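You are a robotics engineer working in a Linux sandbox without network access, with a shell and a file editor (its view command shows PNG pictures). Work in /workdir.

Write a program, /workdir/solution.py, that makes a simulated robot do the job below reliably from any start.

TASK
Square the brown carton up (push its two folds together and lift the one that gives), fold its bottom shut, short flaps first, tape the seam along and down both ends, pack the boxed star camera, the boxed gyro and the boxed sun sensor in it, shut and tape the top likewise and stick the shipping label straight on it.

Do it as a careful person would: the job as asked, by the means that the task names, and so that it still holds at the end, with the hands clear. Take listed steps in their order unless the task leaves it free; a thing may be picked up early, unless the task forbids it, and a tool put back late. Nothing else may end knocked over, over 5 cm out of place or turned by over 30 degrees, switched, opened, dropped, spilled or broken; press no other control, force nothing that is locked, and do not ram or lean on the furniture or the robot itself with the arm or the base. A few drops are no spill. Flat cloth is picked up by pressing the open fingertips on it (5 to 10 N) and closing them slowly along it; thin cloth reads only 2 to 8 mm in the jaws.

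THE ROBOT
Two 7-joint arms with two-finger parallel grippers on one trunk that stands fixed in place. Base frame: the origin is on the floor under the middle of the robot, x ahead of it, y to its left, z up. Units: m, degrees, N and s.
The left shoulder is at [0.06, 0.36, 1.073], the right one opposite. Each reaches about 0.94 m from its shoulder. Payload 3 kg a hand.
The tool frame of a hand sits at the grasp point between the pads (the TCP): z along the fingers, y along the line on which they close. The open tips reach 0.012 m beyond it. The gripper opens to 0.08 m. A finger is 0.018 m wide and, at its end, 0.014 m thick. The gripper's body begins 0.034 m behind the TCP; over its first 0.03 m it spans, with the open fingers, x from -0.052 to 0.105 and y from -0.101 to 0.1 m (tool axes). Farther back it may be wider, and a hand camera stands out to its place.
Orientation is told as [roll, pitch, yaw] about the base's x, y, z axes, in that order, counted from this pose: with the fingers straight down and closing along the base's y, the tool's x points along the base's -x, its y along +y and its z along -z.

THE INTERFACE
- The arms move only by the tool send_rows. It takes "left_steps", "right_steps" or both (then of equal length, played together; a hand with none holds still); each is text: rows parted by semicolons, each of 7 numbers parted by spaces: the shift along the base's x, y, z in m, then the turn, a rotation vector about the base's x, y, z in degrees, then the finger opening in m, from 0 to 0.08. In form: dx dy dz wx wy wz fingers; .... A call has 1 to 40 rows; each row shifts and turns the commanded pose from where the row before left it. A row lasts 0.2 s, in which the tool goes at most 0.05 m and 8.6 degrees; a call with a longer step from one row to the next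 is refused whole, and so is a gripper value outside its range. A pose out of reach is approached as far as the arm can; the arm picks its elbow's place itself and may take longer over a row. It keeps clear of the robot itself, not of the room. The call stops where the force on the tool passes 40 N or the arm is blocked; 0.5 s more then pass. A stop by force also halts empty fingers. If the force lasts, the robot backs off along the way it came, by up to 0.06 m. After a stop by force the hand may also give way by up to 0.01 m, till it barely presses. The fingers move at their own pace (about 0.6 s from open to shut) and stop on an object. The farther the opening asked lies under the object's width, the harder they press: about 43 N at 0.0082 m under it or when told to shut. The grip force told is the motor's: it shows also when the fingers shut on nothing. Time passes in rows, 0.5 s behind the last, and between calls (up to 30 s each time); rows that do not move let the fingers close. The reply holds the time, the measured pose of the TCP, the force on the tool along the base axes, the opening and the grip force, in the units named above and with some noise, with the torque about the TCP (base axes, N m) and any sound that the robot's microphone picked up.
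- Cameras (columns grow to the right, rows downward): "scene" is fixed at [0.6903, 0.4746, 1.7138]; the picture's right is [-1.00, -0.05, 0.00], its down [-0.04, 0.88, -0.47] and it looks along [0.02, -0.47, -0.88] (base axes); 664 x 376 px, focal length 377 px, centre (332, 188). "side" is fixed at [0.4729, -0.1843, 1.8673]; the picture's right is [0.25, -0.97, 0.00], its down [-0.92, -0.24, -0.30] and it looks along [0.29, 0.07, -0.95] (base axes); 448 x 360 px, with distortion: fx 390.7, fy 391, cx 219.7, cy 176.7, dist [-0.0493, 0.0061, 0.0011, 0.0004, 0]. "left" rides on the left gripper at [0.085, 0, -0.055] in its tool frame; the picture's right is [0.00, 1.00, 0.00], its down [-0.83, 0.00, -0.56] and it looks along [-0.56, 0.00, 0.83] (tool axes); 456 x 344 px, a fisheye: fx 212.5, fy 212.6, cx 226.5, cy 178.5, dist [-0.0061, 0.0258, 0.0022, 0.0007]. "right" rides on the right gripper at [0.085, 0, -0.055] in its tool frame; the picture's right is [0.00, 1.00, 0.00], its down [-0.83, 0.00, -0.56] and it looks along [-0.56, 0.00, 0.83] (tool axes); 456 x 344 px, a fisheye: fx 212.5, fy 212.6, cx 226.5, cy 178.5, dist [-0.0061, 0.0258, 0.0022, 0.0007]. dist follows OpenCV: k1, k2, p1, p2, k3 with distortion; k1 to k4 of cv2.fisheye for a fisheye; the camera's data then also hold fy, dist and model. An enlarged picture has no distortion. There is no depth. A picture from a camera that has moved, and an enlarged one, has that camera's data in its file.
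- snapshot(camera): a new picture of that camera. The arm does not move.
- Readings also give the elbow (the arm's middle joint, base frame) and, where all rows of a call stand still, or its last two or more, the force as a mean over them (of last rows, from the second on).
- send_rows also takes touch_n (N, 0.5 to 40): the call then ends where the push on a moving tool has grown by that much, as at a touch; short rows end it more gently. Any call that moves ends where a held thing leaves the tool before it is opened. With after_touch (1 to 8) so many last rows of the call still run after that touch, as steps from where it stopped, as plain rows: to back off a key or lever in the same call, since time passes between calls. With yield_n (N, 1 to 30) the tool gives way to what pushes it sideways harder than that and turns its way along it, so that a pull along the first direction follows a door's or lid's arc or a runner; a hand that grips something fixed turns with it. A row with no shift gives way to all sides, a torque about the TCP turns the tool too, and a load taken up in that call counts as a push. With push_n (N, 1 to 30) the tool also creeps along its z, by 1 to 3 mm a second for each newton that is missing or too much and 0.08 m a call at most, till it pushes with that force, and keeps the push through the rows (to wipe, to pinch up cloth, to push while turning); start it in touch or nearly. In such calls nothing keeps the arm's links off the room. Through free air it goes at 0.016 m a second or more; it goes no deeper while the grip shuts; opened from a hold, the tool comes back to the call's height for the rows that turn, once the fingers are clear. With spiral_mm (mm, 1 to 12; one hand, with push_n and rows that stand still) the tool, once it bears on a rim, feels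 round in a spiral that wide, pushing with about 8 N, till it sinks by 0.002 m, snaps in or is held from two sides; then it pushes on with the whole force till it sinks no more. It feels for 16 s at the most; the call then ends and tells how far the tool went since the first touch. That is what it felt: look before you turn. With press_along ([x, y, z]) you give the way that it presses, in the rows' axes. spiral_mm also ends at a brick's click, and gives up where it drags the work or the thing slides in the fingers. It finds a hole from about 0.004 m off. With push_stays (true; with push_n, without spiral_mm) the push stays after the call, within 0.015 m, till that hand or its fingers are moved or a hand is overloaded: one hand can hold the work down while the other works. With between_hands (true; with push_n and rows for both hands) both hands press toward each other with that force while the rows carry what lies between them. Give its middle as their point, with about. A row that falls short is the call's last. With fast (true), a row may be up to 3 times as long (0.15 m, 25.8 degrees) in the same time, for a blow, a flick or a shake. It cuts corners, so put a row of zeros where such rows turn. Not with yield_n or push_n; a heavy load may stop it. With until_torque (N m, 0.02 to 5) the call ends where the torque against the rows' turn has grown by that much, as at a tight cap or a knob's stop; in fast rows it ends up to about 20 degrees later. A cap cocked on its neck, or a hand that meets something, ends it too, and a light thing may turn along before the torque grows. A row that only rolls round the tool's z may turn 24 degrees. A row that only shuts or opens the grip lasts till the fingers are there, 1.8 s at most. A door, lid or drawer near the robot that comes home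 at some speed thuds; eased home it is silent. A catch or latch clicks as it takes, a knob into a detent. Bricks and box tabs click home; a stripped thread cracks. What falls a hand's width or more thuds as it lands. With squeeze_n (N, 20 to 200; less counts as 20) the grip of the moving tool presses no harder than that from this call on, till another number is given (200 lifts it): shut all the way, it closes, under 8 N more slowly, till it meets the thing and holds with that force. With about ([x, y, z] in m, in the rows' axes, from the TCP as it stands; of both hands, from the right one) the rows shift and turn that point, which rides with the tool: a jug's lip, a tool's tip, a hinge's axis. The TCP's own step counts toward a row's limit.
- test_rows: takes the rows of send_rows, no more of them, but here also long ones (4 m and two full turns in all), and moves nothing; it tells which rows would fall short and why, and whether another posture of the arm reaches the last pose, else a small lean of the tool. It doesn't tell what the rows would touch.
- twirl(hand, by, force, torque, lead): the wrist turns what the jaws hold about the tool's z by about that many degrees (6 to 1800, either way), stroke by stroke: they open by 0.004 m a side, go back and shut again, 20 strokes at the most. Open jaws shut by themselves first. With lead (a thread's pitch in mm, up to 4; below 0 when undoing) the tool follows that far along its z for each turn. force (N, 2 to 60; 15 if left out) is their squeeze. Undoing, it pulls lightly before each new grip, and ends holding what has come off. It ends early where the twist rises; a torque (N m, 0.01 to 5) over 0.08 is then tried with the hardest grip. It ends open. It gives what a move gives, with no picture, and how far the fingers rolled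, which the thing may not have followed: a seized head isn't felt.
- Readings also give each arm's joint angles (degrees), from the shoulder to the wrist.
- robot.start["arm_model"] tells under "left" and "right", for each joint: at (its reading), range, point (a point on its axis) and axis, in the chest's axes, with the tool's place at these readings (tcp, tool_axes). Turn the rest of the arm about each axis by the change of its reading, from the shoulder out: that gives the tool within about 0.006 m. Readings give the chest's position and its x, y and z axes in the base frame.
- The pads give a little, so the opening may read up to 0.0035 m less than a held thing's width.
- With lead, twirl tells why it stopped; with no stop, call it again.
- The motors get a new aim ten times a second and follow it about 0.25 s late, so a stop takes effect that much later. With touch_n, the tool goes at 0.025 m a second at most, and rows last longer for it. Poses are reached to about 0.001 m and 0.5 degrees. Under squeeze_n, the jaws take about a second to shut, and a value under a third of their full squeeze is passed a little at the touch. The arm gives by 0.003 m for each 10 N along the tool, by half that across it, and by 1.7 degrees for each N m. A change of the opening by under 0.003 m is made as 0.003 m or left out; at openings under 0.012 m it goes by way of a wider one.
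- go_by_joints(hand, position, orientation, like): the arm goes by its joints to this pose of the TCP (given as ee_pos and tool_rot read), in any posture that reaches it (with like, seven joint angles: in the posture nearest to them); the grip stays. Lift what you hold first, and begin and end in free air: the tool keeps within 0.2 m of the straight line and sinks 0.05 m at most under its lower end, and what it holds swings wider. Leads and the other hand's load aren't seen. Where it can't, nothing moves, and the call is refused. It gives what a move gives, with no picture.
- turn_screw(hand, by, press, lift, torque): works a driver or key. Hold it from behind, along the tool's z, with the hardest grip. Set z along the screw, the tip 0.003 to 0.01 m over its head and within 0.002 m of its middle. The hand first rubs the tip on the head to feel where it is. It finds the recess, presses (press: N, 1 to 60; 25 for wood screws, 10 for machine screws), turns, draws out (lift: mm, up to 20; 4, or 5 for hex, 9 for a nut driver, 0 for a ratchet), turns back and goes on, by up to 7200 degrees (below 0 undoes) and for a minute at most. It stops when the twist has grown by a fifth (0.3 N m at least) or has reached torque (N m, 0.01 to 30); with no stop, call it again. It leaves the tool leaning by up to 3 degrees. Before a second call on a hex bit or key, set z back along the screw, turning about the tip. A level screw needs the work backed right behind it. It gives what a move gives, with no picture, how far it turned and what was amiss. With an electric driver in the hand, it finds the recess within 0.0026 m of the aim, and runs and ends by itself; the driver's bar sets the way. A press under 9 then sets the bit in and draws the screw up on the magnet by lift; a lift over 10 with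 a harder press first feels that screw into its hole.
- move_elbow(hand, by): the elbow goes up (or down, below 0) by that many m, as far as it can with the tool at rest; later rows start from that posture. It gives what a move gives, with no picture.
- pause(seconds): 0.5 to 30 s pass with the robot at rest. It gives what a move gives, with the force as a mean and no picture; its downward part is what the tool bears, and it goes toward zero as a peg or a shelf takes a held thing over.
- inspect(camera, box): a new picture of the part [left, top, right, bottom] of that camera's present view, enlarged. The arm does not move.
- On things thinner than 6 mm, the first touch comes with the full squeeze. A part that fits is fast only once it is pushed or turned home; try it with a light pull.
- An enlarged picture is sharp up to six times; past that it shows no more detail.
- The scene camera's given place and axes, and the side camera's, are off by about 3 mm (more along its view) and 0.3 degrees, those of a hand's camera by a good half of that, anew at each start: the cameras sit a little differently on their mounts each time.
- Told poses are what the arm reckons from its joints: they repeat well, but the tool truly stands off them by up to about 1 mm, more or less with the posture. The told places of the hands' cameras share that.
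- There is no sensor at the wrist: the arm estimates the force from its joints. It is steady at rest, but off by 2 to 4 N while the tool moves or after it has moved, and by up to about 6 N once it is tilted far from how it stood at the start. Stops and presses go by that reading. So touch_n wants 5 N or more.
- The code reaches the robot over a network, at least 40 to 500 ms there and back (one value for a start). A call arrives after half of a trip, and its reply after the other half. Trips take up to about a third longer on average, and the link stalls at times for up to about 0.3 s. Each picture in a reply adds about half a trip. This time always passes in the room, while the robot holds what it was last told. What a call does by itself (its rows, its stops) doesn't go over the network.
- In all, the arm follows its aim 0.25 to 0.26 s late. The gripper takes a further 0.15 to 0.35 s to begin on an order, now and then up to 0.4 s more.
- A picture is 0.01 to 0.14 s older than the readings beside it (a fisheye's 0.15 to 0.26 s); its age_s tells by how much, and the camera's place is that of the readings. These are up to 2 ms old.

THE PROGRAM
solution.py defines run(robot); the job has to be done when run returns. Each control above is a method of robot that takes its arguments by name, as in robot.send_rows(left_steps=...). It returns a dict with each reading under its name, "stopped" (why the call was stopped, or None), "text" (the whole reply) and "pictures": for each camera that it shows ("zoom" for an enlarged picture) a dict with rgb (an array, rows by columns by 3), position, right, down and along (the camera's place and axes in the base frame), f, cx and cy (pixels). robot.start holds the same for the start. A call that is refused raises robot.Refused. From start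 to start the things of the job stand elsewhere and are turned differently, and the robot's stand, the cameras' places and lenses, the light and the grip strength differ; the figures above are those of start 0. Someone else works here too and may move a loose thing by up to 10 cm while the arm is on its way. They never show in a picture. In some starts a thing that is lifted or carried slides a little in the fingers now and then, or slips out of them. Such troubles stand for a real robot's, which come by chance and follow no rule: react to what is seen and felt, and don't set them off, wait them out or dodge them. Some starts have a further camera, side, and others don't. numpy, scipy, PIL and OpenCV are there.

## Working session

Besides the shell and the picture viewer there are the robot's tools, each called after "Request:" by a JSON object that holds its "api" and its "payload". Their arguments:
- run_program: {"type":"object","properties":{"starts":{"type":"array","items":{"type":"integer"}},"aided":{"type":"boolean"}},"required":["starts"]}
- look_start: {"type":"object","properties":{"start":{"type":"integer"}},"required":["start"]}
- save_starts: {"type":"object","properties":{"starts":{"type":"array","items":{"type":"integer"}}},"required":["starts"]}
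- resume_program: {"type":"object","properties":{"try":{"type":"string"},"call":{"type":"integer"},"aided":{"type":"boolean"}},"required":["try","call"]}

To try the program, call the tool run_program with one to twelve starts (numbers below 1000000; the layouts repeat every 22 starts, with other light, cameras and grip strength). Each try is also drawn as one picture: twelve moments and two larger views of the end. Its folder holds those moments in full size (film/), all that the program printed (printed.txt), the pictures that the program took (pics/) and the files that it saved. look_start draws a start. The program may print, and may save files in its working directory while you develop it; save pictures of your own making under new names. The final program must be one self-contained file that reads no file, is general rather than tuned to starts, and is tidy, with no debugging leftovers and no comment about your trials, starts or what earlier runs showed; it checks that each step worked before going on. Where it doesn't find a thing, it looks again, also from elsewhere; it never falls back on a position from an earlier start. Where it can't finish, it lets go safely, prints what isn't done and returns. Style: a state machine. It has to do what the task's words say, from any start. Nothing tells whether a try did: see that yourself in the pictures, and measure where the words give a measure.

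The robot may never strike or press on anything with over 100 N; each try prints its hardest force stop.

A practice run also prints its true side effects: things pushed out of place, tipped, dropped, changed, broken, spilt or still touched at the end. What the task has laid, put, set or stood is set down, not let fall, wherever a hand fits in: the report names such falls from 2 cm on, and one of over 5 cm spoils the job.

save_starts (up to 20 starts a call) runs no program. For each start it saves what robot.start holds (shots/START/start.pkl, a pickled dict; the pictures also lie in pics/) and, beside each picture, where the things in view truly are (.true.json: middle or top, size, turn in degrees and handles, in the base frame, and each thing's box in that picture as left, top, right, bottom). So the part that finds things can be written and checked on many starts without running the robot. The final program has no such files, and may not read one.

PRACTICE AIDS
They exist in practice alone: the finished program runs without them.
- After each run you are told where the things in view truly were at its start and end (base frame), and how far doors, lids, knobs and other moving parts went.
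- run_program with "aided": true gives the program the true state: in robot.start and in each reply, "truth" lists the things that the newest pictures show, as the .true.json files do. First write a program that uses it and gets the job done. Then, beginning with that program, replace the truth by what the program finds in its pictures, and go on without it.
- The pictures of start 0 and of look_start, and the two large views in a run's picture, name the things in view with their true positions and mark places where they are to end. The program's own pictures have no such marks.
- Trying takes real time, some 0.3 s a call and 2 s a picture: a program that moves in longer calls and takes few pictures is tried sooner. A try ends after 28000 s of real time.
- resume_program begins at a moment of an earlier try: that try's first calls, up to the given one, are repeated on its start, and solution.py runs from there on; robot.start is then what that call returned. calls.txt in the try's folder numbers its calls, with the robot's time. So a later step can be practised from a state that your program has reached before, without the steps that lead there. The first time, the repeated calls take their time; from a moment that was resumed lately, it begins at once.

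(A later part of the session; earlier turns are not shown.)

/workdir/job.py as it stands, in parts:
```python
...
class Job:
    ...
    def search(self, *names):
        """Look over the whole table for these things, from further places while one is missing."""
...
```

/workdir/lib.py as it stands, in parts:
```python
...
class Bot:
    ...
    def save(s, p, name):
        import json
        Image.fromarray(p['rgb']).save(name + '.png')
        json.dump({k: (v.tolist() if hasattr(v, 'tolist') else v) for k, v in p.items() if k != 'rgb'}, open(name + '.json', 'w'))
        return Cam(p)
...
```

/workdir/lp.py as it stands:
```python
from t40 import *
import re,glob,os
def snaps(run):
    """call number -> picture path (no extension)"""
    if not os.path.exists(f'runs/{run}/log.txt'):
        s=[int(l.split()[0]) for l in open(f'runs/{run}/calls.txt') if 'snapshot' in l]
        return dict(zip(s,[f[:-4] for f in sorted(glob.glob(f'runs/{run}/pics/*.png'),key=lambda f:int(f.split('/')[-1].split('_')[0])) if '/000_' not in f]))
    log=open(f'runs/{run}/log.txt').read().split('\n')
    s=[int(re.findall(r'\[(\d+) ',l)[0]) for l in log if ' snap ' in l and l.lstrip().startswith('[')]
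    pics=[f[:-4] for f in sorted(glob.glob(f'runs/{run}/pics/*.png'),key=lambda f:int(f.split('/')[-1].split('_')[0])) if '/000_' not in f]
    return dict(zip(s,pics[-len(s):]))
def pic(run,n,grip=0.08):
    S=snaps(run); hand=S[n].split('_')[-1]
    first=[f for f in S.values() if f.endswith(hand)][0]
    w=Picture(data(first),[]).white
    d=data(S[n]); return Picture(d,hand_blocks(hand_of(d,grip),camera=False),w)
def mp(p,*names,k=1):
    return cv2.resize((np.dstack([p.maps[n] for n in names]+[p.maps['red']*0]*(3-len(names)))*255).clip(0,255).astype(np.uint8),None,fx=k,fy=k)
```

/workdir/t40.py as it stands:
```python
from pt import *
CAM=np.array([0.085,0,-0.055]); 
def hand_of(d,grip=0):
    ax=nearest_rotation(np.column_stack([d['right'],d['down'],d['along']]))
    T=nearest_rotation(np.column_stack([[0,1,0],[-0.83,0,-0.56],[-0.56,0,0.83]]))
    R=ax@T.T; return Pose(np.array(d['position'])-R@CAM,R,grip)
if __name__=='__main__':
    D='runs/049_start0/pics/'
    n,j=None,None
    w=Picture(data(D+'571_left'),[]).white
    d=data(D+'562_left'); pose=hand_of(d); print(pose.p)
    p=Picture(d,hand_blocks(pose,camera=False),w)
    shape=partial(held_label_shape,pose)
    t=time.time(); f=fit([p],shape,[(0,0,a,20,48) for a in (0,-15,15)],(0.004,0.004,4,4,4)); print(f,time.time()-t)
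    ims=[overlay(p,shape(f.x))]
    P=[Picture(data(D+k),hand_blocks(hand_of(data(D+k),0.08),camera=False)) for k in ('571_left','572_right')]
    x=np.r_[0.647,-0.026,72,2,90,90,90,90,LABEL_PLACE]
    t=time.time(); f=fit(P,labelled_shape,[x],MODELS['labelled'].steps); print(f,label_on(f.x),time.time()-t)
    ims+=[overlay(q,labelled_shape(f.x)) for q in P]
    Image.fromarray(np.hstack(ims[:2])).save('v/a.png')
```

Request:
{"api": "resume_program", "payload": {"try": "073_start112", "call": 81, "aided": true}}

```text
start 112: the program ran to its end; ended at 286 s after 55 calls; force stops 0; side effects: none; picture: runs/074_start112/film.png
truly, at the start (base frame, m): boxed star camera middle [0.775, -0.424, 0.761], turned 36.0 degrees; brown carton inside top [0.643, 0.101, 0.818], turned -78.0 degrees; boxed gyro middle [0.666, 0.379, 0.76], turned -25.0 degrees; boxed sun sensor middle [0.777, 0.29, 0.756], turned 9.0 degrees; shipping label middle [0.899, 0.391, 0.815], turned -64.0 degrees; brown carton back bottom flap middle [0.631, -0.055, 0.751], turned to 0.0 degrees (shut 90.0, open 0.0); brown carton left bottom flap middle [0.596, 0.127, 0.748], turned to 0.0 degrees (shut 90.0, open 0.0); brown carton front bottom flap middle [0.6, 0.092, 0.742], turned to 0.0 degrees (shut 90.0, open 0.0); brown carton left wall middle [0.679, 0.145, 0.748], turned to 2.0 degrees (shut 90.0, open 0.0); brown carton back wall middle [0.718, -0.036, 0.751], turned to 178.0 degrees (shut 90.0, open 0.0)
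truly, at the end (base frame, m): brown carton middle [0.622, -0.096, 0.866], turned -18.0 degrees; boxed star camera middle [0.659, -0.473, 0.761], turned 44.0 degrees; brown carton inside top [0.646, -0.023, 0.911], turned -18.0 degrees; boxed gyro middle [0.666, 0.379, 0.76], turned -25.0 degrees; boxed sun sensor middle [0.777, 0.29, 0.756], turned 9.0 degrees; shipping label middle [0.899, 0.391, 0.815], turned -64.0 degrees; brown carton front bottom flap middle [0.634, -0.06, 0.917], turned to 90.3 degrees (shut 90.0, open 0.0); brown carton left bottom flap middle [0.579, -0.002, 0.911], turned to 92.6 degrees (shut 90.0, open 0.0); brown carton back bottom flap middle [0.664, 0.012, 0.917], turned to 90.3 degrees (shut 90.0, open 0.0); brown carton left wall middle [0.543, 0.011, 0.866], turned to 87.4 degrees (shut 90.0, open 0.0); brown carton back wall middle [0.676, 0.048, 0.866], turned to 92.6 degrees (shut 90.0, open 0.0); brown carton right bottom flap middle [0.719, -0.046, 0.913], turned to 90.4 degrees (shut 90.0, open 0.0); brown carton front top flap middle [0.622, -0.096, 0.778], turned to 0.2 degrees (shut 90.0, open 0.0); brown carton left top flap middle [0.543, 0.011, 0.782], turned to 0.0 degrees (shut 90.0, open 0.0); brown carton back top flap middle [0.676, 0.047, 0.778], turned to 1.9 degrees (shut 90.0, open 0.0)
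truly, parts that move: brown carton back bottom flap turns from 90 (shut) to 0 (open) degrees: 0 at the start, 0 to 90.3 on the way, 90.3 at the end; brown carton left bottom flap turns from 90 (shut) to 0 (open) degrees: 0 at the start, 0 to 158.3 on the way, 92.6 at the end; brown carton front bottom flap turns from 90 (shut) to 0 (open) degrees: 0 at the start, -2.1 to 90.4 on the way, 90.3 at the end; brown carton left wall turns from 90 (shut) to 0 (open) degrees: 2 at the start, 2 to 133 on the way, 87.4 at the end; brown carton back wall turns from 90 (shut) to 0 (open) degrees: 178 at the start, 47 to 178 on the way, 92.6 at the end; brown carton left top flap turns from 90 (shut) to 0 (open) degrees: 0 at the start, 0 to 0 on the way, 0 at the end; brown carton front top flap turns from 90 (shut) to 0 (open) degrees: 0 at the start, 0 to 0.7 on the way, 0.2 at the end; brown carton back top flap turns from 90 (shut) to 0 (open) degrees: 0 at the start, 0 to 2.1 on the way, 1.9 at the end
last state tip_over t=285
```

```bash
cd /workdir && python3 - <<'E'
import re
L=open('runs/074_start112/log.txt').read().split('\n'); out=[]
for l in L:
    if l.startswith(' ['):
        l=re.sub(r' q\[.*?\]','',l); l=re.sub(r'\| L \[.*?\] (F\[.*?\]) g\S+',r'L\1',l); out.append(l)
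    elif 'truth' in l and not l.strip().startswith(('find','slip')):
        m=re.search(r'red tape gun (\[.*?\] y\S+ t\S+)',l); r=re.search(r'roller.*',l); out[-1]+=' '+(m[1] if m else '')+' '+(r[0] if r else '')
    elif 'TEXT' in l: out[-1]+=l[5:60]
    else: out.append(l[:130])
print('\n'.join(o[:190] for o in out[12:64]))
E
```

```text
 [91 190s] take:1500 send | R [ 0.7607 -0.3517 0.769 ] F[ 0 -1 1] g0.0221/21 [0.799, -0.334, 0.769] y0.0 t0 
 [92 190s] take:1501 snap right
 [93 194s] raise_gun:1848 send | R [ 0.76 -0.3767 0.8529] F[ 2 -1 -4] g0.0221/21 [0.8, -0.362, 0.848] y1.0 t43 
 [94 199s] travel:1415 send | R [ 0.8073 -0.2481 1.0799] F[-1 -3 -6] g0.0221/21
 [95 199s] gun_slip:1563 snap right
    slip tape gun [0. 0. 0.] truth: red tape gun [0.816, -0.25, 1.039] y157.0 t91
 [96 202s] tape:1887 send LF[ 0 3 10] | R [ 0.8442 -0.0909 1.0401] F[ 1 -3 -6] g0.0221/21 [0.853, -0.093, 0.999] y159.0 t90 roller [ 0.0002 -0.1353 -0.0493]
 [97 203s] tape:1888 send LF[ 1 1 10] | R [ 0.8282 -0.0867 1.0402] F[ 3 -4 -5] g0.0221/22 [0.838, -0.089, 0.999] y158.0 t91 roller [-0.001 -0.122 -0.0505]
 [98 205s] tape:1888 send LF[2 2 9] | R [ 0.8237 -0.0848 1.0396] F[ 3 -4 -5] g0.0226/21 heard: rip [0.834, -0.088, 0.999] y159.0 t90 roller [-0.0007 -0.1174 -0.0512]
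 [99 206s] tape:1890 send LF[ 0 3 10] | R [ 0.8223 -0.0838 1.0564] F[ 1 -4 -6] g0.0226/21 [0.833, -0.087, 1.015] y160.0 t90 roller [-0.0006 -0.1158 -0.0344]
 [100 207s] tape:1892 send LF[0 3 9] | R [ 0.8242 -0.0846 1.0571] F[ 2 -3 -6] g0.0226/21 [0.834, -0.087, 1.015] y160.0 t90 roller [-0.0004 -0.1178 -0.0337]
 [101 209s] tape:1892 send LF[0 3 9] | R [ 0.8206 -0.084 1.0566] F[ 3 -4 -6] g0.0229/21 [0.832, -0.087, 1.014] y162.0 t90 roller [-0.0009 -0.1142 -0.0342]
 [102 210s] tape:1892 send LF[ 0 3 10] | R [ 0.8169 -0.0824 1.0563] F[ 4 -5 -5] g0.0234/21 [0.829, -0.086, 1.013] y165.0 t90 roller [-0.0009 -0.1102 -0.0345]
 [103 212s] tape:1890 send LF[ 0 2 10] | R [ 0.8149 -0.0822 1.0736] F[ 3 -4 -7] g0.0235/21 [0.827, -0.086, 1.03] y165.0 t90 roller [-0.0013 -0.1083 -0.0172]
 [104 214s] tape:1892 send LF[0 3 9] | R [ 0.8173 -0.0817 1.074 ] F[ 2 -5 -4] g0.0234/21 heard: rip [0.829, -0.085, 1.028] y167.0 t89 roller [ 0.0002 -0.1104 -0.0168]
 [105 216s] tape:1893 send LF[1 2 9] | R [ 0.8271 -0.0851 1.1049] F[ 1 -3 -7] g0.0221/21 [0.834, -0.087, 1.057] y164.0 t89 roller [-0.0001 -0.1175 0.0154]
 [106 218s] tape:1894 send LF[1 2 9] | R [ 0.8105 -0.0794 1.0963] F[ 1 -3 4] g0.0235/21 heard: rip [0.813, -0.08, 1.049] y162.0 t90 roller [ 0.0005 -0.097 0.0081]
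 [107 222s] tape:1895 send LF[1 3 9] | R [ 0.6955 -0.0405 1.1032] F[ 0 -4 4] g0.0242/21 heard: rip, rip [0.702, -0.042, 1.057] y163.0 t90 roller [0.0006 0.0031 0.0072]
 [108 227s] tape:1896 send LF[0 0 1] [0.702, -0.042, 1.057] y163.0 t90 roller [0.0009 0.0031 0.007 ]
 [109 229s] tape:1898 send LF[-4 3 16] | R [ 0.6951 -0.0406 1.1031] F[-1 -2 2] g0.0243/21 [0.702, -0.042, 1.057] y163.0 t90 roller [0.0007 0.0029 0.0069]
 [110 234s] tape:1899 send LF[-3 1 16] | R [0.4012 0.0571 1.0153] F[ 0 -3 1] g0.0221/21 heard: rip, rip, rip [0.431, 0.049, 1.023] y-14.0 t91 roller [0.0009 0.1033 0.0025]
 [111 238s] tape:1900 send LF[-4 2 17] | R [0.3548 0.0721 0.9573] F[-1 -1 -5] g0.0221/21 [0.382, 0.065, 0.972] y-15.0 t90 roller [-0.0009 0.1343 -0.0136]
 [112 240s] tape:1901 send LF[0 1 2] | R [0.3708 0.0666 0.9566] F[-1 -3 -5] g0.0221/21 heard: rip / stopped in row 1 (right hand): the force  [0.398, 0.06, 0.972] y-15.0 t90 roller [-0.0009 
 [113 241s] tape:1904 send LF[-1 -1 20] | R [0.374 0.067 0.9565] F[-7 -1 -5] g0.0221/21 [0.401, 0.06, 0.971] y-15.0 t91 roller [ 0.0011 0.1145 -0.0147]
 [114 243s] tape:1905 send LF[-1 -1 20] | R [0.3745 0.0661 0.9155] F[-5 0 -4] g0.0221/21 heard: rip [0.402, 0.06, 0.93] y-14.0 t90 roller [ 0.0012 0.114 -0.0567]
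 [115 246s] tape:1906 send LF[-2 0 22] | R [0.4433 0.0427 1.0177] F[-2 -4 -6] g0.023/20 [0.472, 0.036, 1.009] y-12.0 t93 roller [-0.0005 0.1137 -0.0541]
 [116 247s] tape:1908 send LF[-1 0 21] | R [0.4676 0.0347 1.0324] F[-1 -2 -5] g0.023/21 [0.495, 0.028, 1.019] y-10.0 t94 roller [ 0.0007 0.115 -0.0546]
 [117 249s] tape:1908 send LF[-1 0 21] | R [0.479 0.0314 1.0374] F[-2 -3 -6] g0.023/21 [0.505, 0.025, 1.021] y-9.0 t94 roller [ 0.001 0.1149 -0.0545]
 [118 250s] tape:1908 send LF[-1 0 22] | R [0.4895 0.0272 1.0409] F[-3 -2 -7] g0.023/21 [0.514, 0.022, 1.023] y-7.0 t94 roller [ 0.0001 0.116 -0.0552]
 [119 252s] tape:1908 send LF[ 0 0 20] | R [0.5008 0.0241 1.0459] F[-7 -1 -4] g0.023/21 [0.524, 0.019, 1.026] y-5.0 t94 roller [ 0.0006 0.1191 -0.0539]
 [120 254s] tape:1911 send LF[-1 0 21] | R [0.4256 0.0488 1.039 ] F[ 0 -2 -6] g0.023/21 [0.452, 0.042, 1.025] y-10.0 t93 roller [ 0.0007 0.1601 -0.0484]
 [121 256s] tape:1912 send LF[-1 -1 0] | R [ 0.4594 -0.1418 1.0417] F[-2 -3 -6] g0.023/22 heard: snap [0.488, -0.149, 1.033] y-12.0 t93 roller [-0.1697 0.0396 -0.0299]
STATE put_gun_back call 121 t=256 wall=178
 [122 260s] travel:1415 send | R [ 0.763 -0.3537 0.8145] F[-3 0 -3] g0.0221/21
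 [123 260s] gun_slip:1563 snap right
    slip tape gun [ 0.     -0.0036 12.25  ] truth: red tape gun [0.79, -0.336, 0.809] y0.0 t10
 [124 262s] set_down:1522 send | R [ 0.7644 -0.3531 0.8059] F[-1 0 -3] g0.0221/21  
 [125 265s] set_down:1523 send | R [ 0.7642 -0.3535 0.7697] F[-2 0 -3] g0.0221/20 stopped in row 1 (right hand): the force on the tool c  
 [126 267s] set_down:1526 send | R [ 0.7643 -0.3529 0.7695] F[-2 -1 0] g0.0499/0  
 [127 268s] put_on_table:1535 send | R [ 0.7645 -0.3534 0.8599] F[-1 1 0] g0.0499/0
STATE check_tape call 127 t=268 wall=201
 [128 273s] look_from:1419 send LF[1 1 0] | R [ 0.752 -0.1828 1.0325] F[0 0 0] g0.08/0
 [129 276s] look_from:1421 go_b LF[1 1 0]
 [130 276s] look_from:1422 snap left
 [131 276s] look_from:1422 snap right
 [132 280s] look_from:1419 send LF[ 1 1 -2] | R [ 0.5636 -0.2388 1.1387] F[0 0 0] g0.08/0
 [133 282s] look_from:1421 go_b | R [ 0.5599 -0.231 1.1382] F[0 0 0] g0.08/0
 [134 285s] look_from:1421 go_b | R [ 0.5637 -0.2387 1.1386] F[-1 1 0] g0.08/0
 [135 285s] look_from:1422 snap left
 [136 285s] look_from:1422 snap right
    find bottom: [ 0.6488 -0.022  71.5    -1.8125 90.     90.     84.75   90.    ] fits [(0.98, 0.92)] truth: brown carton [0.622,
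    shares [1. 1. 1.]
```

```bash
cd /workdir && cat > t77.py <<'E'
import re,sys,glob
for run in sys.argv[1:]:
    L=open(f'runs/{run}/log.txt').read().split('\n')
    calls=[]
    for l in L:
        if l.startswith(' ['): calls.append(l)
        elif calls and ('TEXT' in l or 'roller' in l): calls[-1]+=l
    for i,c in enumerate(calls):
        if 'heard' in c and re.search('heard:[^/]*snap',c):
            ln=re.search(r'\] (\S+) ',c)[1]; k=0
            while re.search(r'\] (\S+) ',calls[i-k-1])[1]==ln: k+=1
            R=re.search(r'R \[.*?\] (F\[.*?\]) (g\S+)',c); ro=re.search(r'roller (\[.*?\])',c); g=re.search(r'gun \[.*?\] (y\S+ t\d+)',c)
            print(run,ln,'try',k,R[1],R[2],ro and ro[1],g and g[1])
E
python3 t77.py $(ls runs | grep -E "^(067|073|074)"); cat > t78.py <<'E'
from lp import *
import sys
ims=[]
for a in sys.argv[1:]:
    run,n=a.split(':'); ims.append(pic(run,int(n)).rgb.clip(0,255).astype(np.uint8)[20:250,80:380])
Image.fromarray(np.hstack(ims)).resize((len(ims)*660,506),Image.LANCZOS).save('v/a.png')
E
python3 t78.py 074_start112:130 074_start112:131
```

```text
067_start23 tape:1873 try 0 F[ 0 1 -5] g0.022 [-0.1704 0.0403 -0.0305] None
067_start23 tape:1866 try 0 F[-7 4 -4] g0.0218 [-0.0007 0.1236 -0.056 ] None
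067_start23 tape:1869 try 0 F[-2 2 -5] g0.0221 [-0.0011 0.1237 -0.0551] None
067_start29 tape:1873 try 0 F[-1 -2 -4] g0.022 [-0.1695 0.0408 -0.0308] None
067_start29 tape:1866 try 0 F[-10 -2 -2] g0.0218 [-0.0002 0.1246 -0.0576] None
067_start29 tape:1869 try 0 F[-2 -3 -6] g0.0222 [-0.0009 0.1235 -0.0552] None
067_start33 tape:1873 try 0 F[-2 0 -3] g0.0224 [-0.1702 0.0407 -0.0308] None
067_start33 tape:1867 try 0 F[-2 1 -4] g0.0226 [ 0.0006 0.1168 -0.0538] None
067_start33 tape:1869 try 1 F[-5 0 -2] g0.0225 [ 0.0007 0.1215 -0.0543] None
067_start37 tape:1869 try 0 F[-2 0 -6] g0.022 [-0.0009 0.1223 -0.0549] None
067_start37 tape:1866 try 0 F[-8 2 -3] g0.022 [ 0.0003 0.1187 -0.0564] None
067_start37 tape:1869 try 0 F[-4 0 -5] g0.022 [-0.0016 0.1215 -0.0555] None
067_start39 tape:1873 try 0 F[ 3 -2 -4] g0.0229 [-0.1695 0.039 -0.0291] None
067_start39 tape:1866 try 0 F[-6 2 -4] g0.022 [-0.0124 0.124 -0.0567] None
067_start39 tape:1873 try 0 F[ 2 -2 -6] g0.0227 [-0.1703 0.0392 -0.0302] None
067_start41 tape:1869 try 0 F[-2 1 -6] g0.0219 [-0.0008 0.1236 -0.0551] None
067_start41 tape:1866 try 0 F[-11 3 -5] g0.0219 [ 0.0011 0.1234 -0.0559] None
067_start41 tape:1869 try 0 F[-2 2 -6] g0.0224 [ 0.0014 0.1226 -0.0546] None
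067_start42 tape:1869 try 0 F[-1 2 -3] g0.0219 [-0.0002 0.1221 -0.0544] None
067_start42 tape:1866 try 0 F[-8 2 -1] g0.0219 [ 0.0011 0.1215 -0.0573] None
067_start42 tape:1869 try 0 F[-3 1 -3] g0.0221 [-0.0002 0.1225 -0.0553] None
067_start50 tape:1873 try 0 F[ 0 2 -4] g0.022 [-0.1703 0.0404 -0.0304] None
067_start50 tape:1866 try 0 F[-9 5 -3] g0.022 [ 0.0002 0.1235 -0.0564] None
067_start50 tape:1869 try 0 F[-1 2 -5] g0.0228 [-0.0001 0.1231 -0.0547] None
073_start110 tape:1892 try 0 F[ 1 4 -6] g0.0224/22 [-0.1714 0.0387 -0.0301] y-21.0 t89
073_start110 tape:1885 try 0 F[-5 5 -4] g0.022/23 [-0.0118 0.1228 -0.0572] y-19.0 t90
073_start110 tape:1892 try 0 F[ 3 4 -5] g0.0224/22 [-0.17 0.0391 -0.0306] y-13.0 t92
073_start115 tape:1888 try 1 F[-3 -1 -1] g0.022/34 [-0.0009 0.1206 -0.0547] y-21.0 t90
073_start122 tape:1892 try 0 F[ 1 0 -7] g0.022/25 [-0.1704 0.0397 -0.0292] y-22.0 t90
073_start122 tape:1885 try 0 F[-5 2 -6] g0.022/25 [ 0.0005 0.1187 -0.0549] y-20.0 t90
073_start122 tape:1892 try 0 F[ 1 0 -7] g0.0229/25 [-0.1688 0.0392 -0.0304] y-20.0 t90
074_start112 tape:1912 try 0 F[-2 -3 -6] g0.023/22 [-0.1697 0.0396 -0.0299] y-12.0 t93
```

View /workdir/v/a.png

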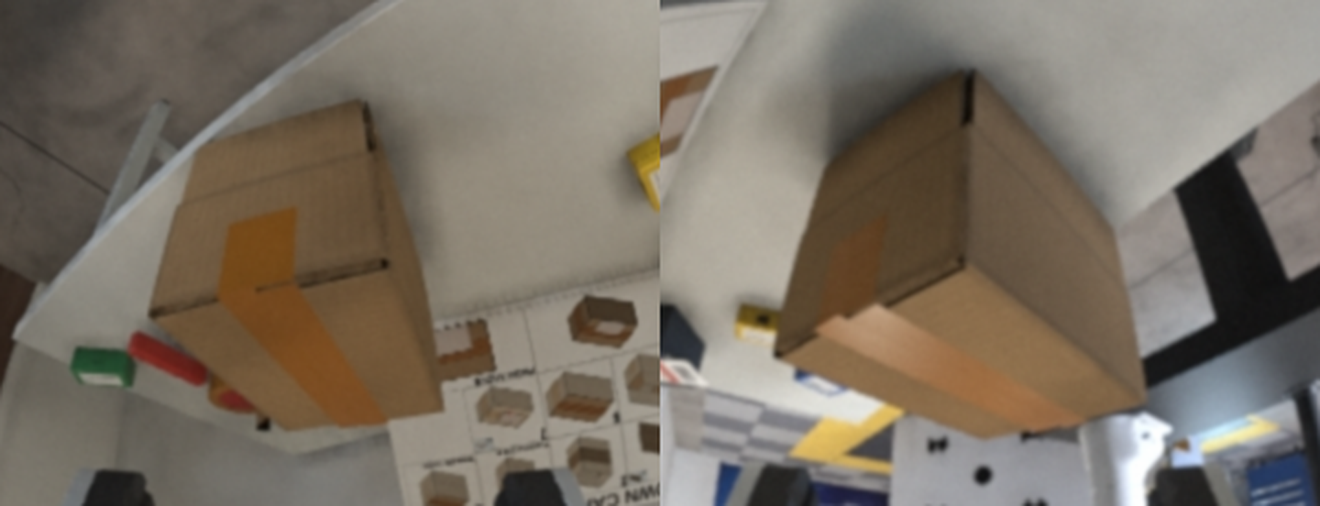

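```bash
cd /workdir; ls; wc -l src/*.py; cat cfg.py; cat build.sh
```

```text
__pycache__
build.sh
cfg.py
cmdlog.pkl
dev.py
devjob.py
e.py
e1.py
e2.py
ed.py
exp1.py
exp2.py
exp3.py
fake.py
g1.py
g2.py
g3.py
g4.py
job.py
kin.py
lay.py
laymap.py
lg.sh
lib.py
lp.py
m1.txt
m2.txt
mall.sh
mc.py
mock.py
mont.py
p1.py
p2.py
pics
pt.py
q.sh
q1.py
runs
shots
sl.sh
slips.pkl
solution.py
src
src_bak1
src_bak2
src_bak3
src_bak4
src_bak5
src_bak6
src_bak7
src_bak8
start0
summ.py
t1.py
t10.py
t11.py
t12.py
t13.py
t14.py
t15.py
t16.py
t17.py
t18.py
t19.py
t2.py
t20.py
t21.py
t22.py
t23.py
t24.py
t3.py
t30.py
t31.py
t32.py
t33.py
t34.py
t35.py
t36.py
t37.py
t4.py
t40.py
t41.py
t5.py
t50.py
t51.py
t52.py
t53.py
t54.py
t55.py
t56.py
t57.py
t58.py
t6.py
t60.py
t61.py
t62.py
t63.py
t64.py
t65.py
t66.py
t67.py
t68.py
t69.py
t7.py
t70.py
t71.py
t72.py
t73.py
t74.py
t75.py
t76.py
t77.py
t78.py
t8.py
t9.py
tail.py
tl.sh
v
   294 src/1_base.py
   254 src/2_vision.py
   283 src/3_things.py
   216 src/4_body.py
   301 src/5_paths.py
   942 src/6_job.py
  2290 total
RESUME=['073_start112/state_81.pkl']
WATCH=('square_up','tip_over','fold_','spread','drag','tape','label','pack','push_gyro','set_down','take','_gun','tumble','draw')
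def hook(job):
    return job.state=='tip_over' or job.visits.get(('tape','bottom',6),0)>=3
#!/bin/bash
cd /workdir && cat src/[0-9]*.py > job.py && cat job.py tail.py > devjob.py
cat > solution.py <<'F'
import sys, shutil
sys.path.insert(0, '/workdir')
shutil.copy('/workdir/devjob.py', 'devjob_copy.txt')
from devjob import run
F
```

```bash
cd /workdir; cat src/3_things.py
```

```text
# ---------------------------------------------------------------- the things on the table

Box = namedtuple("Box", "colour size")
BOXES = {"gyro": Box("blue", vec(0.075, 0.052, 0.04)), "sun sensor": Box("yellow", vec(0.07, 0.045, 0.032)),
         "star camera": Box("green", vec(0.095, 0.052, 0.042))}
HALF_LENGTH, HALF_WIDTH, CARD, FLAP = 0.11, 0.075, 0.0035, 0.075
HALF_TUBE = 0.1265
RIM = {"bottom": TABLE + 0.1735, "top": TABLE + 0.0995}
FEEDER_TOP, LABEL_HEIGHT = TABLE + 0.075, RIM["top"] + 0.006
LABEL_THIRD, LABEL_HALF_WIDTH = 0.038, 0.038
GUN_HUB = vec(0.036, 0.0085, 0)
FLAT, ON_SIDE, ON_END = range(3)
UPSIDE_DOWN, ON_ROLL, ON_ROLLER = range(1, 4)
GUN_STANCES = [(np.eye(3), 0.028), (rot_x(180), 0.028), (rot_x(-90) @ rot_z(-20.9), 0.049), (rot_x(90) @ rot_z(6.4), 0.045)]
LOOSE_THINGS = ("tape gun", "label feeder", *BOXES)
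CIRCLE = np.array([vec(cos(a), sin(a), 0) for a in range(0, 360, 15)])


def placed(x, height=TABLE):
    """Origin and axes of a thing whose parameters begin with x, y and turn."""
    return vec(x[0], x[1], height), rot_z(x[2])


def box_size(name, x):
    """Length, width and height of the box as it lies. x: middle, turn, stance, and the height that it stands at."""
    return BOXES[name].size[[[0, 1, 2], [0, 2, 1], [1, 2, 0]][int(x[3])]]


def box_blocks(name, x):
    size = box_size(name, x)
    return [block(*placed(x, x[4]), size * (-0.5, -0.5, 0), size * (0.5, 0.5, 1))]


def box_shape(name, x):
    return [(BOXES[name].colour, corners(box_blocks(name, x)[0]))]


def gun_frame(x):
    """Origin and axes of the gun, which has its nose toward x and its side plate at z = 0. x: middle, turn, stance."""
    stance, height = GUN_STANCES[int(x[3])]
    middle, M = placed(x, TABLE + height)
    return middle - M @ stance @ UP * 0.028, M @ stance


def gun_blocks(x):
    return [block(*gun_frame(x), *span) for span in (
        ((-0.153, -0.028, 0.013), (-0.026, -0.006, 0.045)), ((-0.002, -0.046, 0), (0.074, 0.063, 0.056)),
        ((-0.018, -0.03, 0), (0.09, 0.047, 0.056)), ((-0.04, -0.063, 0), (0.154, -0.005, 0.056)))]


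def gun_blade(x):
    return [block(*gun_frame(x), (0.11, -0.063, 0), (0.154, -0.025, 0.056))]


def prism(frame, outline, *heights):
    return frame[0] + np.vstack([outline + UP * z for z in heights]) @ frame[1].T


def gun_shape(x):
    frame = gun_frame(x)
    return [("red", corners(gun_blocks(x)[0])), (None, prism(frame, GUN_HUB + CIRCLE * 0.054, 0.005, 0.053)),
            ("red", prism(frame, GUN_HUB + CIRCLE * 0.037, 0.056))]


def fallen_gun_shape(x):
    frame, (handle, (_, roll), hub) = gun_frame(x), gun_shape(x)
    plate = np.array([(-0.038, 0.026, 0), (0.065, 0.024, 0), (0.148, -0.048, 0), (0.14, -0.054, 0), (-0.038, -0.028, 0)])
    tape = np.array([(0.083, 0.035, 0), (0.131, -0.055, 0)])
    return Solid([handle, hub, ("card", roll), ("red", prism(frame, GUN_HUB + CIRCLE * 0.037, 0.004)),
                  (None, prism(frame, plate, -0.002)), ("card", prism(frame, tape, 0.005, 0.053)),
                  ("card", prism(frame, vec(0.141, -0.049, 0) + CIRCLE[::3] * 0.012, 0.005, 0.053))])


def label_corners(origin, M):
    """The flat label, with its barcode end toward -x of these axes."""
    half = vec(1.5 * LABEL_THIRD, LABEL_HALF_WIDTH, 0)
    return corners(block(origin, M, -half, half))


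def feeder_blocks(x):
    return [block(*placed(x), (-0.03, -0.06, 0), (0.085, 0.06, 0.074)),
            block(*placed(x), (-0.057, -0.038, 0.07), (0, 0.038, 0.075))]


def feeder_shape(x):
    label = placed(x, FEEDER_TOP)
    return [("dark", corners(feeder_blocks(x)[0])), (None, label_corners(*label)),
            ("red", corners(block(*label, (-0.0115, -0.0335, 0), (0.0045, 0.0335, 0))))]


def leaflet_plane(x):
    origin, M = placed(x, TABLE + 0.133)
    return origin, M @ rot_y(36)


def leaflet_blocks(x):
    return [block(*leaflet_plane(x), (-0.005, -0.21, -0.165), (0.01, 0.21, 0.165))]


def leaflet_shape(x):
    return [("card", corners(block(*leaflet_plane(x), (0, low, -0.148), (0, high, -0.078))))
            for low, high in ((0.06, 0.145), (-0.153, -0.052))]


def tube_ring(x):
    """The four folds of the carton lying on a long wall (middle x[:2]), opened from flat by the angle x[3]."""
    origin, M = placed(x)
    half = M[:, 1] * (HALF_LENGTH + CARD * sin(x[3]))
    rise = 2 * HALF_WIDTH * (UP * sin(x[3]) - M[:, 1] * cos(x[3])) + UP * 2 * CARD
    return np.array([origin - half, origin + half, origin + half + rise, origin - half + rise])


def tube_shape(x):
    ring, along = tube_ring(x), rot_z(x[2])[:, 0] * HALF_TUBE
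    return [("card", np.vstack([ring[[i - 1, i]] + along, ring[[i - 1, i]] - along])) for i in range(4)]


def tube_blocks(x):
    origin, M = placed(x)
    ring = (tube_ring(x) - origin) @ M
    return [block(origin, M, ring.min(0) - (HALF_TUBE, 0, 0), ring.max(0) + (HALF_TUBE, 0, 0))]


def on_end_blocks(x):
    """The carton standing on a short wall (walls' middle x[:2]), its open end toward -x of its axes."""
    return [block(*placed(x), (-HALF_TUBE, -HALF_WIDTH - CARD, 0), (0.058, HALF_WIDTH + CARD, 2 * (HALF_LENGTH + CARD)))]


def on_end_shape(x):
    return [("card", corners(on_end_blocks(x)[0]))]


def standing_shape(end, x):
    """The carton with this end up. x: middle, turn, shear, and how far the short and the long flaps lean in.

    The seam runs along y of its axes; of each pair of flaps, the one on the positive side comes first.
    """
    rim, M = placed(x, RIM[end])
    seam, across = M[:, 1], rot_z(x[2] + x[3])[:, 0]
    ring = np.array([i * (HALF_LENGTH + CARD) * seam + j * (HALF_WIDTH + CARD) * across for i in (-1, 1) for j in (-1, 1)])
    parts = [np.vstack([ring + rim + UP * CARD, ring + placed(x)[0]])]
    for lean, side in zip(x[4:6], (1, -1)):
        edge = rim + side * (HALF_LENGTH + CARD / 2) * seam + np.outer((-1, 1), across * HALF_WIDTH)
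        parts.append(np.vstack([edge, edge + FLAP * (UP * cos(lean) - side * seam * sin(lean))]))
    for lean, side in zip(x[6:8], (1, -1)):
        edge = rim + UP * CARD + side * (HALF_WIDTH + CARD / 2) * across + np.outer((-1, 1), seam * HALF_LENGTH)
        parts.append(np.vstack([edge, edge + FLAP * (UP * cos(lean) - side * M[:, 0] * sin(lean))]))
    return [("card", points) for points in parts]


def standing_blocks(end, x):
    origin, M = placed(x)
    parts = [(points - origin) @ M for _, points in standing_shape(end, x)]
    return [block(origin, M, points.min(0), points.max(0)) for points in parts]


def label_on(x):
    """Where the label lies on the shut carton. Its place and turn on the top follow the carton's own parameters."""
    middle, M = placed(x)
    return vec(*(middle + M[:, :2] @ x[8:10])[:2], x[2] - 90 + x[10])


def labelled_shape(x):
    return standing_shape("top", x) + [("paper", label_corners(*placed(label_on(x), LABEL_HEIGHT)))]


Model = namedtuple("Model", "shape blocks steps stiffness", defaults=[1])
MODELS = {"tape gun": Model(gun_shape, gun_blocks, (0.01, 0.01, 6, 0)),
          "label feeder": Model(feeder_shape, feeder_blocks, (0.008, 0.008, 8)),
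          "leaflet": Model(leaflet_shape, leaflet_blocks, (0.01, 0.02, 5)),
          **{name: Model(partial(box_shape, name), partial(box_blocks, name), (0.01, 0.01, 15, 0, 0)) for name in BOXES},
          "flat": Model(tube_shape, tube_blocks, (0.015, 0.015, 6, 0)),
          "lying": Model(tube_shape, tube_blocks, (0.01, 0.01, 4, 8)),
          "on end": Model(on_end_shape, on_end_blocks, (0.01, 0.01, 4)),
          **{end: Model(partial(standing_shape, end), partial(standing_blocks, end), (0.008, 0.008, 4, 2, 12, 12, 12, 12),
                        vec(1, 1, 1, 1, 35, 35, 35, 35)) for end in RIM},
          "labelled": Model(labelled_shape, partial(standing_blocks, "top"), (0.008, 0.008, 4, 2, 0, 0, 0, 0, 0.01, 0.01, 6))}


def spots_in(pictures, hidden, colour, height, *areas):
    return distinct([spot for p in pictures for spot in p.spots(colour, height, *areas, hidden=hidden)[:3]])


def first_guesses(name, pictures, hidden):
    """For each place where the thing's colour shows, some parameters to start a fit from."""
    spots = partial(spots_in, pictures, hidden)
    if name in BOXES:
        colour, size = BOXES[name]
        return [[(*spot, turn, FLAT, TABLE) for turn in (0, 45, 90, 135)] for spot in spots(colour, size[2] * 0.8, 6e-4)]
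    if name == "tape gun":
        return [[(*(spot - rot_z(turn)[:2] @ GUN_HUB), turn, FLAT) for turn in range(-180, 180, 30)]
                for spot in spots("red", 0.05, 2.5e-3)]
    if name == "label feeder":
        return [[(*spot, turn) for turn in range(-180, 180, 45)] for spot in spots("red", FEEDER_TOP - TABLE, 3e-4, 2e-3)]
    if name == "leaflet":
        return [[(*(spot + (0.067, side)), 0)] for spot in spots("card", 0.04, 2e-3, 0.012) for side in (0.1, -0.1)]
    return [[(*(spot + 0.075 * rot_z(turn)[:2, 1]), turn, 2) for turn in (0, -30, 30)] for spot in spots("card", 0.01, 0.03)]


def find(name, pictures, hidden=(), decoys=(), near=None):
    """Parameters of the thing, or of the carton in this form, from a fit near a place or anywhere; None if unseen."""
    groups = first_guesses(name, pictures, hidden) if near is None else [near]
    shape, _, steps, stiffness = MODELS[name]
    fits = [fit(pictures, shape, guesses, steps, hidden, decoys, stiffness) for guesses in groups]
    if name == "leaflet":
        return best_fit([f for f in fits if f.x[0] > 0.9 and abs(f.x[2]) < 40], 0.5, 0.2)
    if name == "flat" and near is not None:
        return best_fit(fits, 0.9, 0.3)
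    return best_fit(fits, 0.7 if name in LOOSE_THINGS else 0.85 if name == "labelled" else 0.9)


def find_fallen(name, pictures, hidden, decoys, stances, near=None):
    """Parameters of a box or of the gun that lies in any of these stances, near a place or anywhere; None if unseen."""
    if name in BOXES:
        shape, groups = MODELS[name].shape, [[(*guess[:3], stance, TABLE) for guess in group]
                                             for group in first_guesses(name, pictures, hidden) for stance in stances]
    else:
        rolls = spots_in(pictures, [*hidden, *decoys], "card", 0.05, 1e-3, 0.03)
        reds = spots_in(pictures, hidden, "red", 0.03, 3e-4)
        turns = [(roll, heading(roll - red)) for roll in rolls for red in reds if 0.05 < np.linalg.norm(roll - red) < 0.25]
        shape, groups = fallen_gun_shape, [[(*(roll - rot_z(turn)[:2, 0] * 0.05), turn + change, stance) for change in (-25, 0, 25)]
                                           for roll, turn in turns[:6] for stance in stances]
    groups = [guesses for guesses in groups if near is None or np.linalg.norm(guesses[0][:2] - near[:2]) < 0.15]
    fits = [fit(pictures, shape, guesses, MODELS[name].steps, hidden, decoys) for guesses in groups]
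    if name in BOXES:  # On its side a box has nearly its flat outline, and it comes to lie so far less often.
        fits = [f._replace(seen=f.seen * 0.88) if f.x[3] == ON_SIDE else f for f in fits]
    return best_fit(fits, 0.55, 0.3)


def lies_at(name, x, picture):
    """Whether the picture from the hand that grips a thing shows it in this place."""
    if name in BOXES:
        seen = fit([picture], MODELS[name].shape, [x], MODELS[name].steps)
        return seen.match > 0.7 and np.linalg.norm(seen.x[:2] - x[:2]) < 0.012
    origin, M = placed(x)
    handle, beyond_it = picture.sample(picture.maps["red"], origin + np.array(
        [[M @ (along, across, 0.045) for across in np.linspace(-0.022, -0.012, 9)] for along in (-0.055, 0)])).mean(1)
    return handle > 0.5 > beyond_it


def distinct(spots, apart=0.04):
    kept = []
    for spot in spots:
        if all(np.linalg.norm(spot - other) > apart for other in kept):
            kept.append(spot)
    return kept


def best_fit(fits, match, seen=0.4):
    """Parameters of the best of the fits that lie on the table and explain the pictures well enough, or None."""
    good = [f for f in fits if f.x[0] > TABLE_FRONT and f.match > match and f.seen > seen]
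    return max(good, key=lambda f: f.match * f.seen).x if good else None


def table_reach(picture, side, hidden):
    """How far the table reaches to this side: up to the first long, straight step into the dark."""
    grid = table_grid(0.54, 0.86, 0.36, 0.84, 0.004) * (1, side, 1)
    shade = np.log(picture.sample(picture.rgb, grid).sum(2) + 10)
    shade = np.ma.masked_where(hits(picture.eye, grid, picture.hidden + hidden), shade)
    steps = shade[4:] - shade[:-4]
    edge = (np.ma.median(steps, axis=1).filled(0) < -0.18) & (steps.count(axis=1) > 12)
    return abs(grid[2 + np.argmax(edge), 0, 1])


def taped_shares(pictures, top, M):
    """How much of the far end, the seam and the near end looks taped: warmer than the card, or redder where it shines."""
    across, seam = M[:, 0], M[:, 1]
    ends = [(top + seam * side * (HALF_LENGTH + CARD) - np.outer(np.linspace(0.01, 0.04, 12), UP), seam * side)
            for side in (-1, 1)]
    shares = []
    for line, normal in (ends[0], (top + np.outer(np.linspace(-0.1, 0.1, 40), seam), UP), ends[1]):
        taped = np.zeros(len(line), bool)
        facing = [unit(p.eye - line[0]) @ normal for p in pictures]
        for p, how_much in zip(pictures, facing):
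            if how_much > 0.7 * max(facing):
                beside, one_half, other_half = (p.sample(p.maps["tapelike"], line + across * offsets[:, None, None]).mean(0)
                                                for offsets in (np.r_[-0.056:-0.04:0.003, 0.041:0.057:0.003],
                                                                np.r_[-0.012:0:0.002], np.r_[0.002:0.014:0.002]))
                taped |= np.any(np.minimum(one_half, other_half) > beside + 1, axis=1)
        shares.append(taped.mean())
    return shares
```

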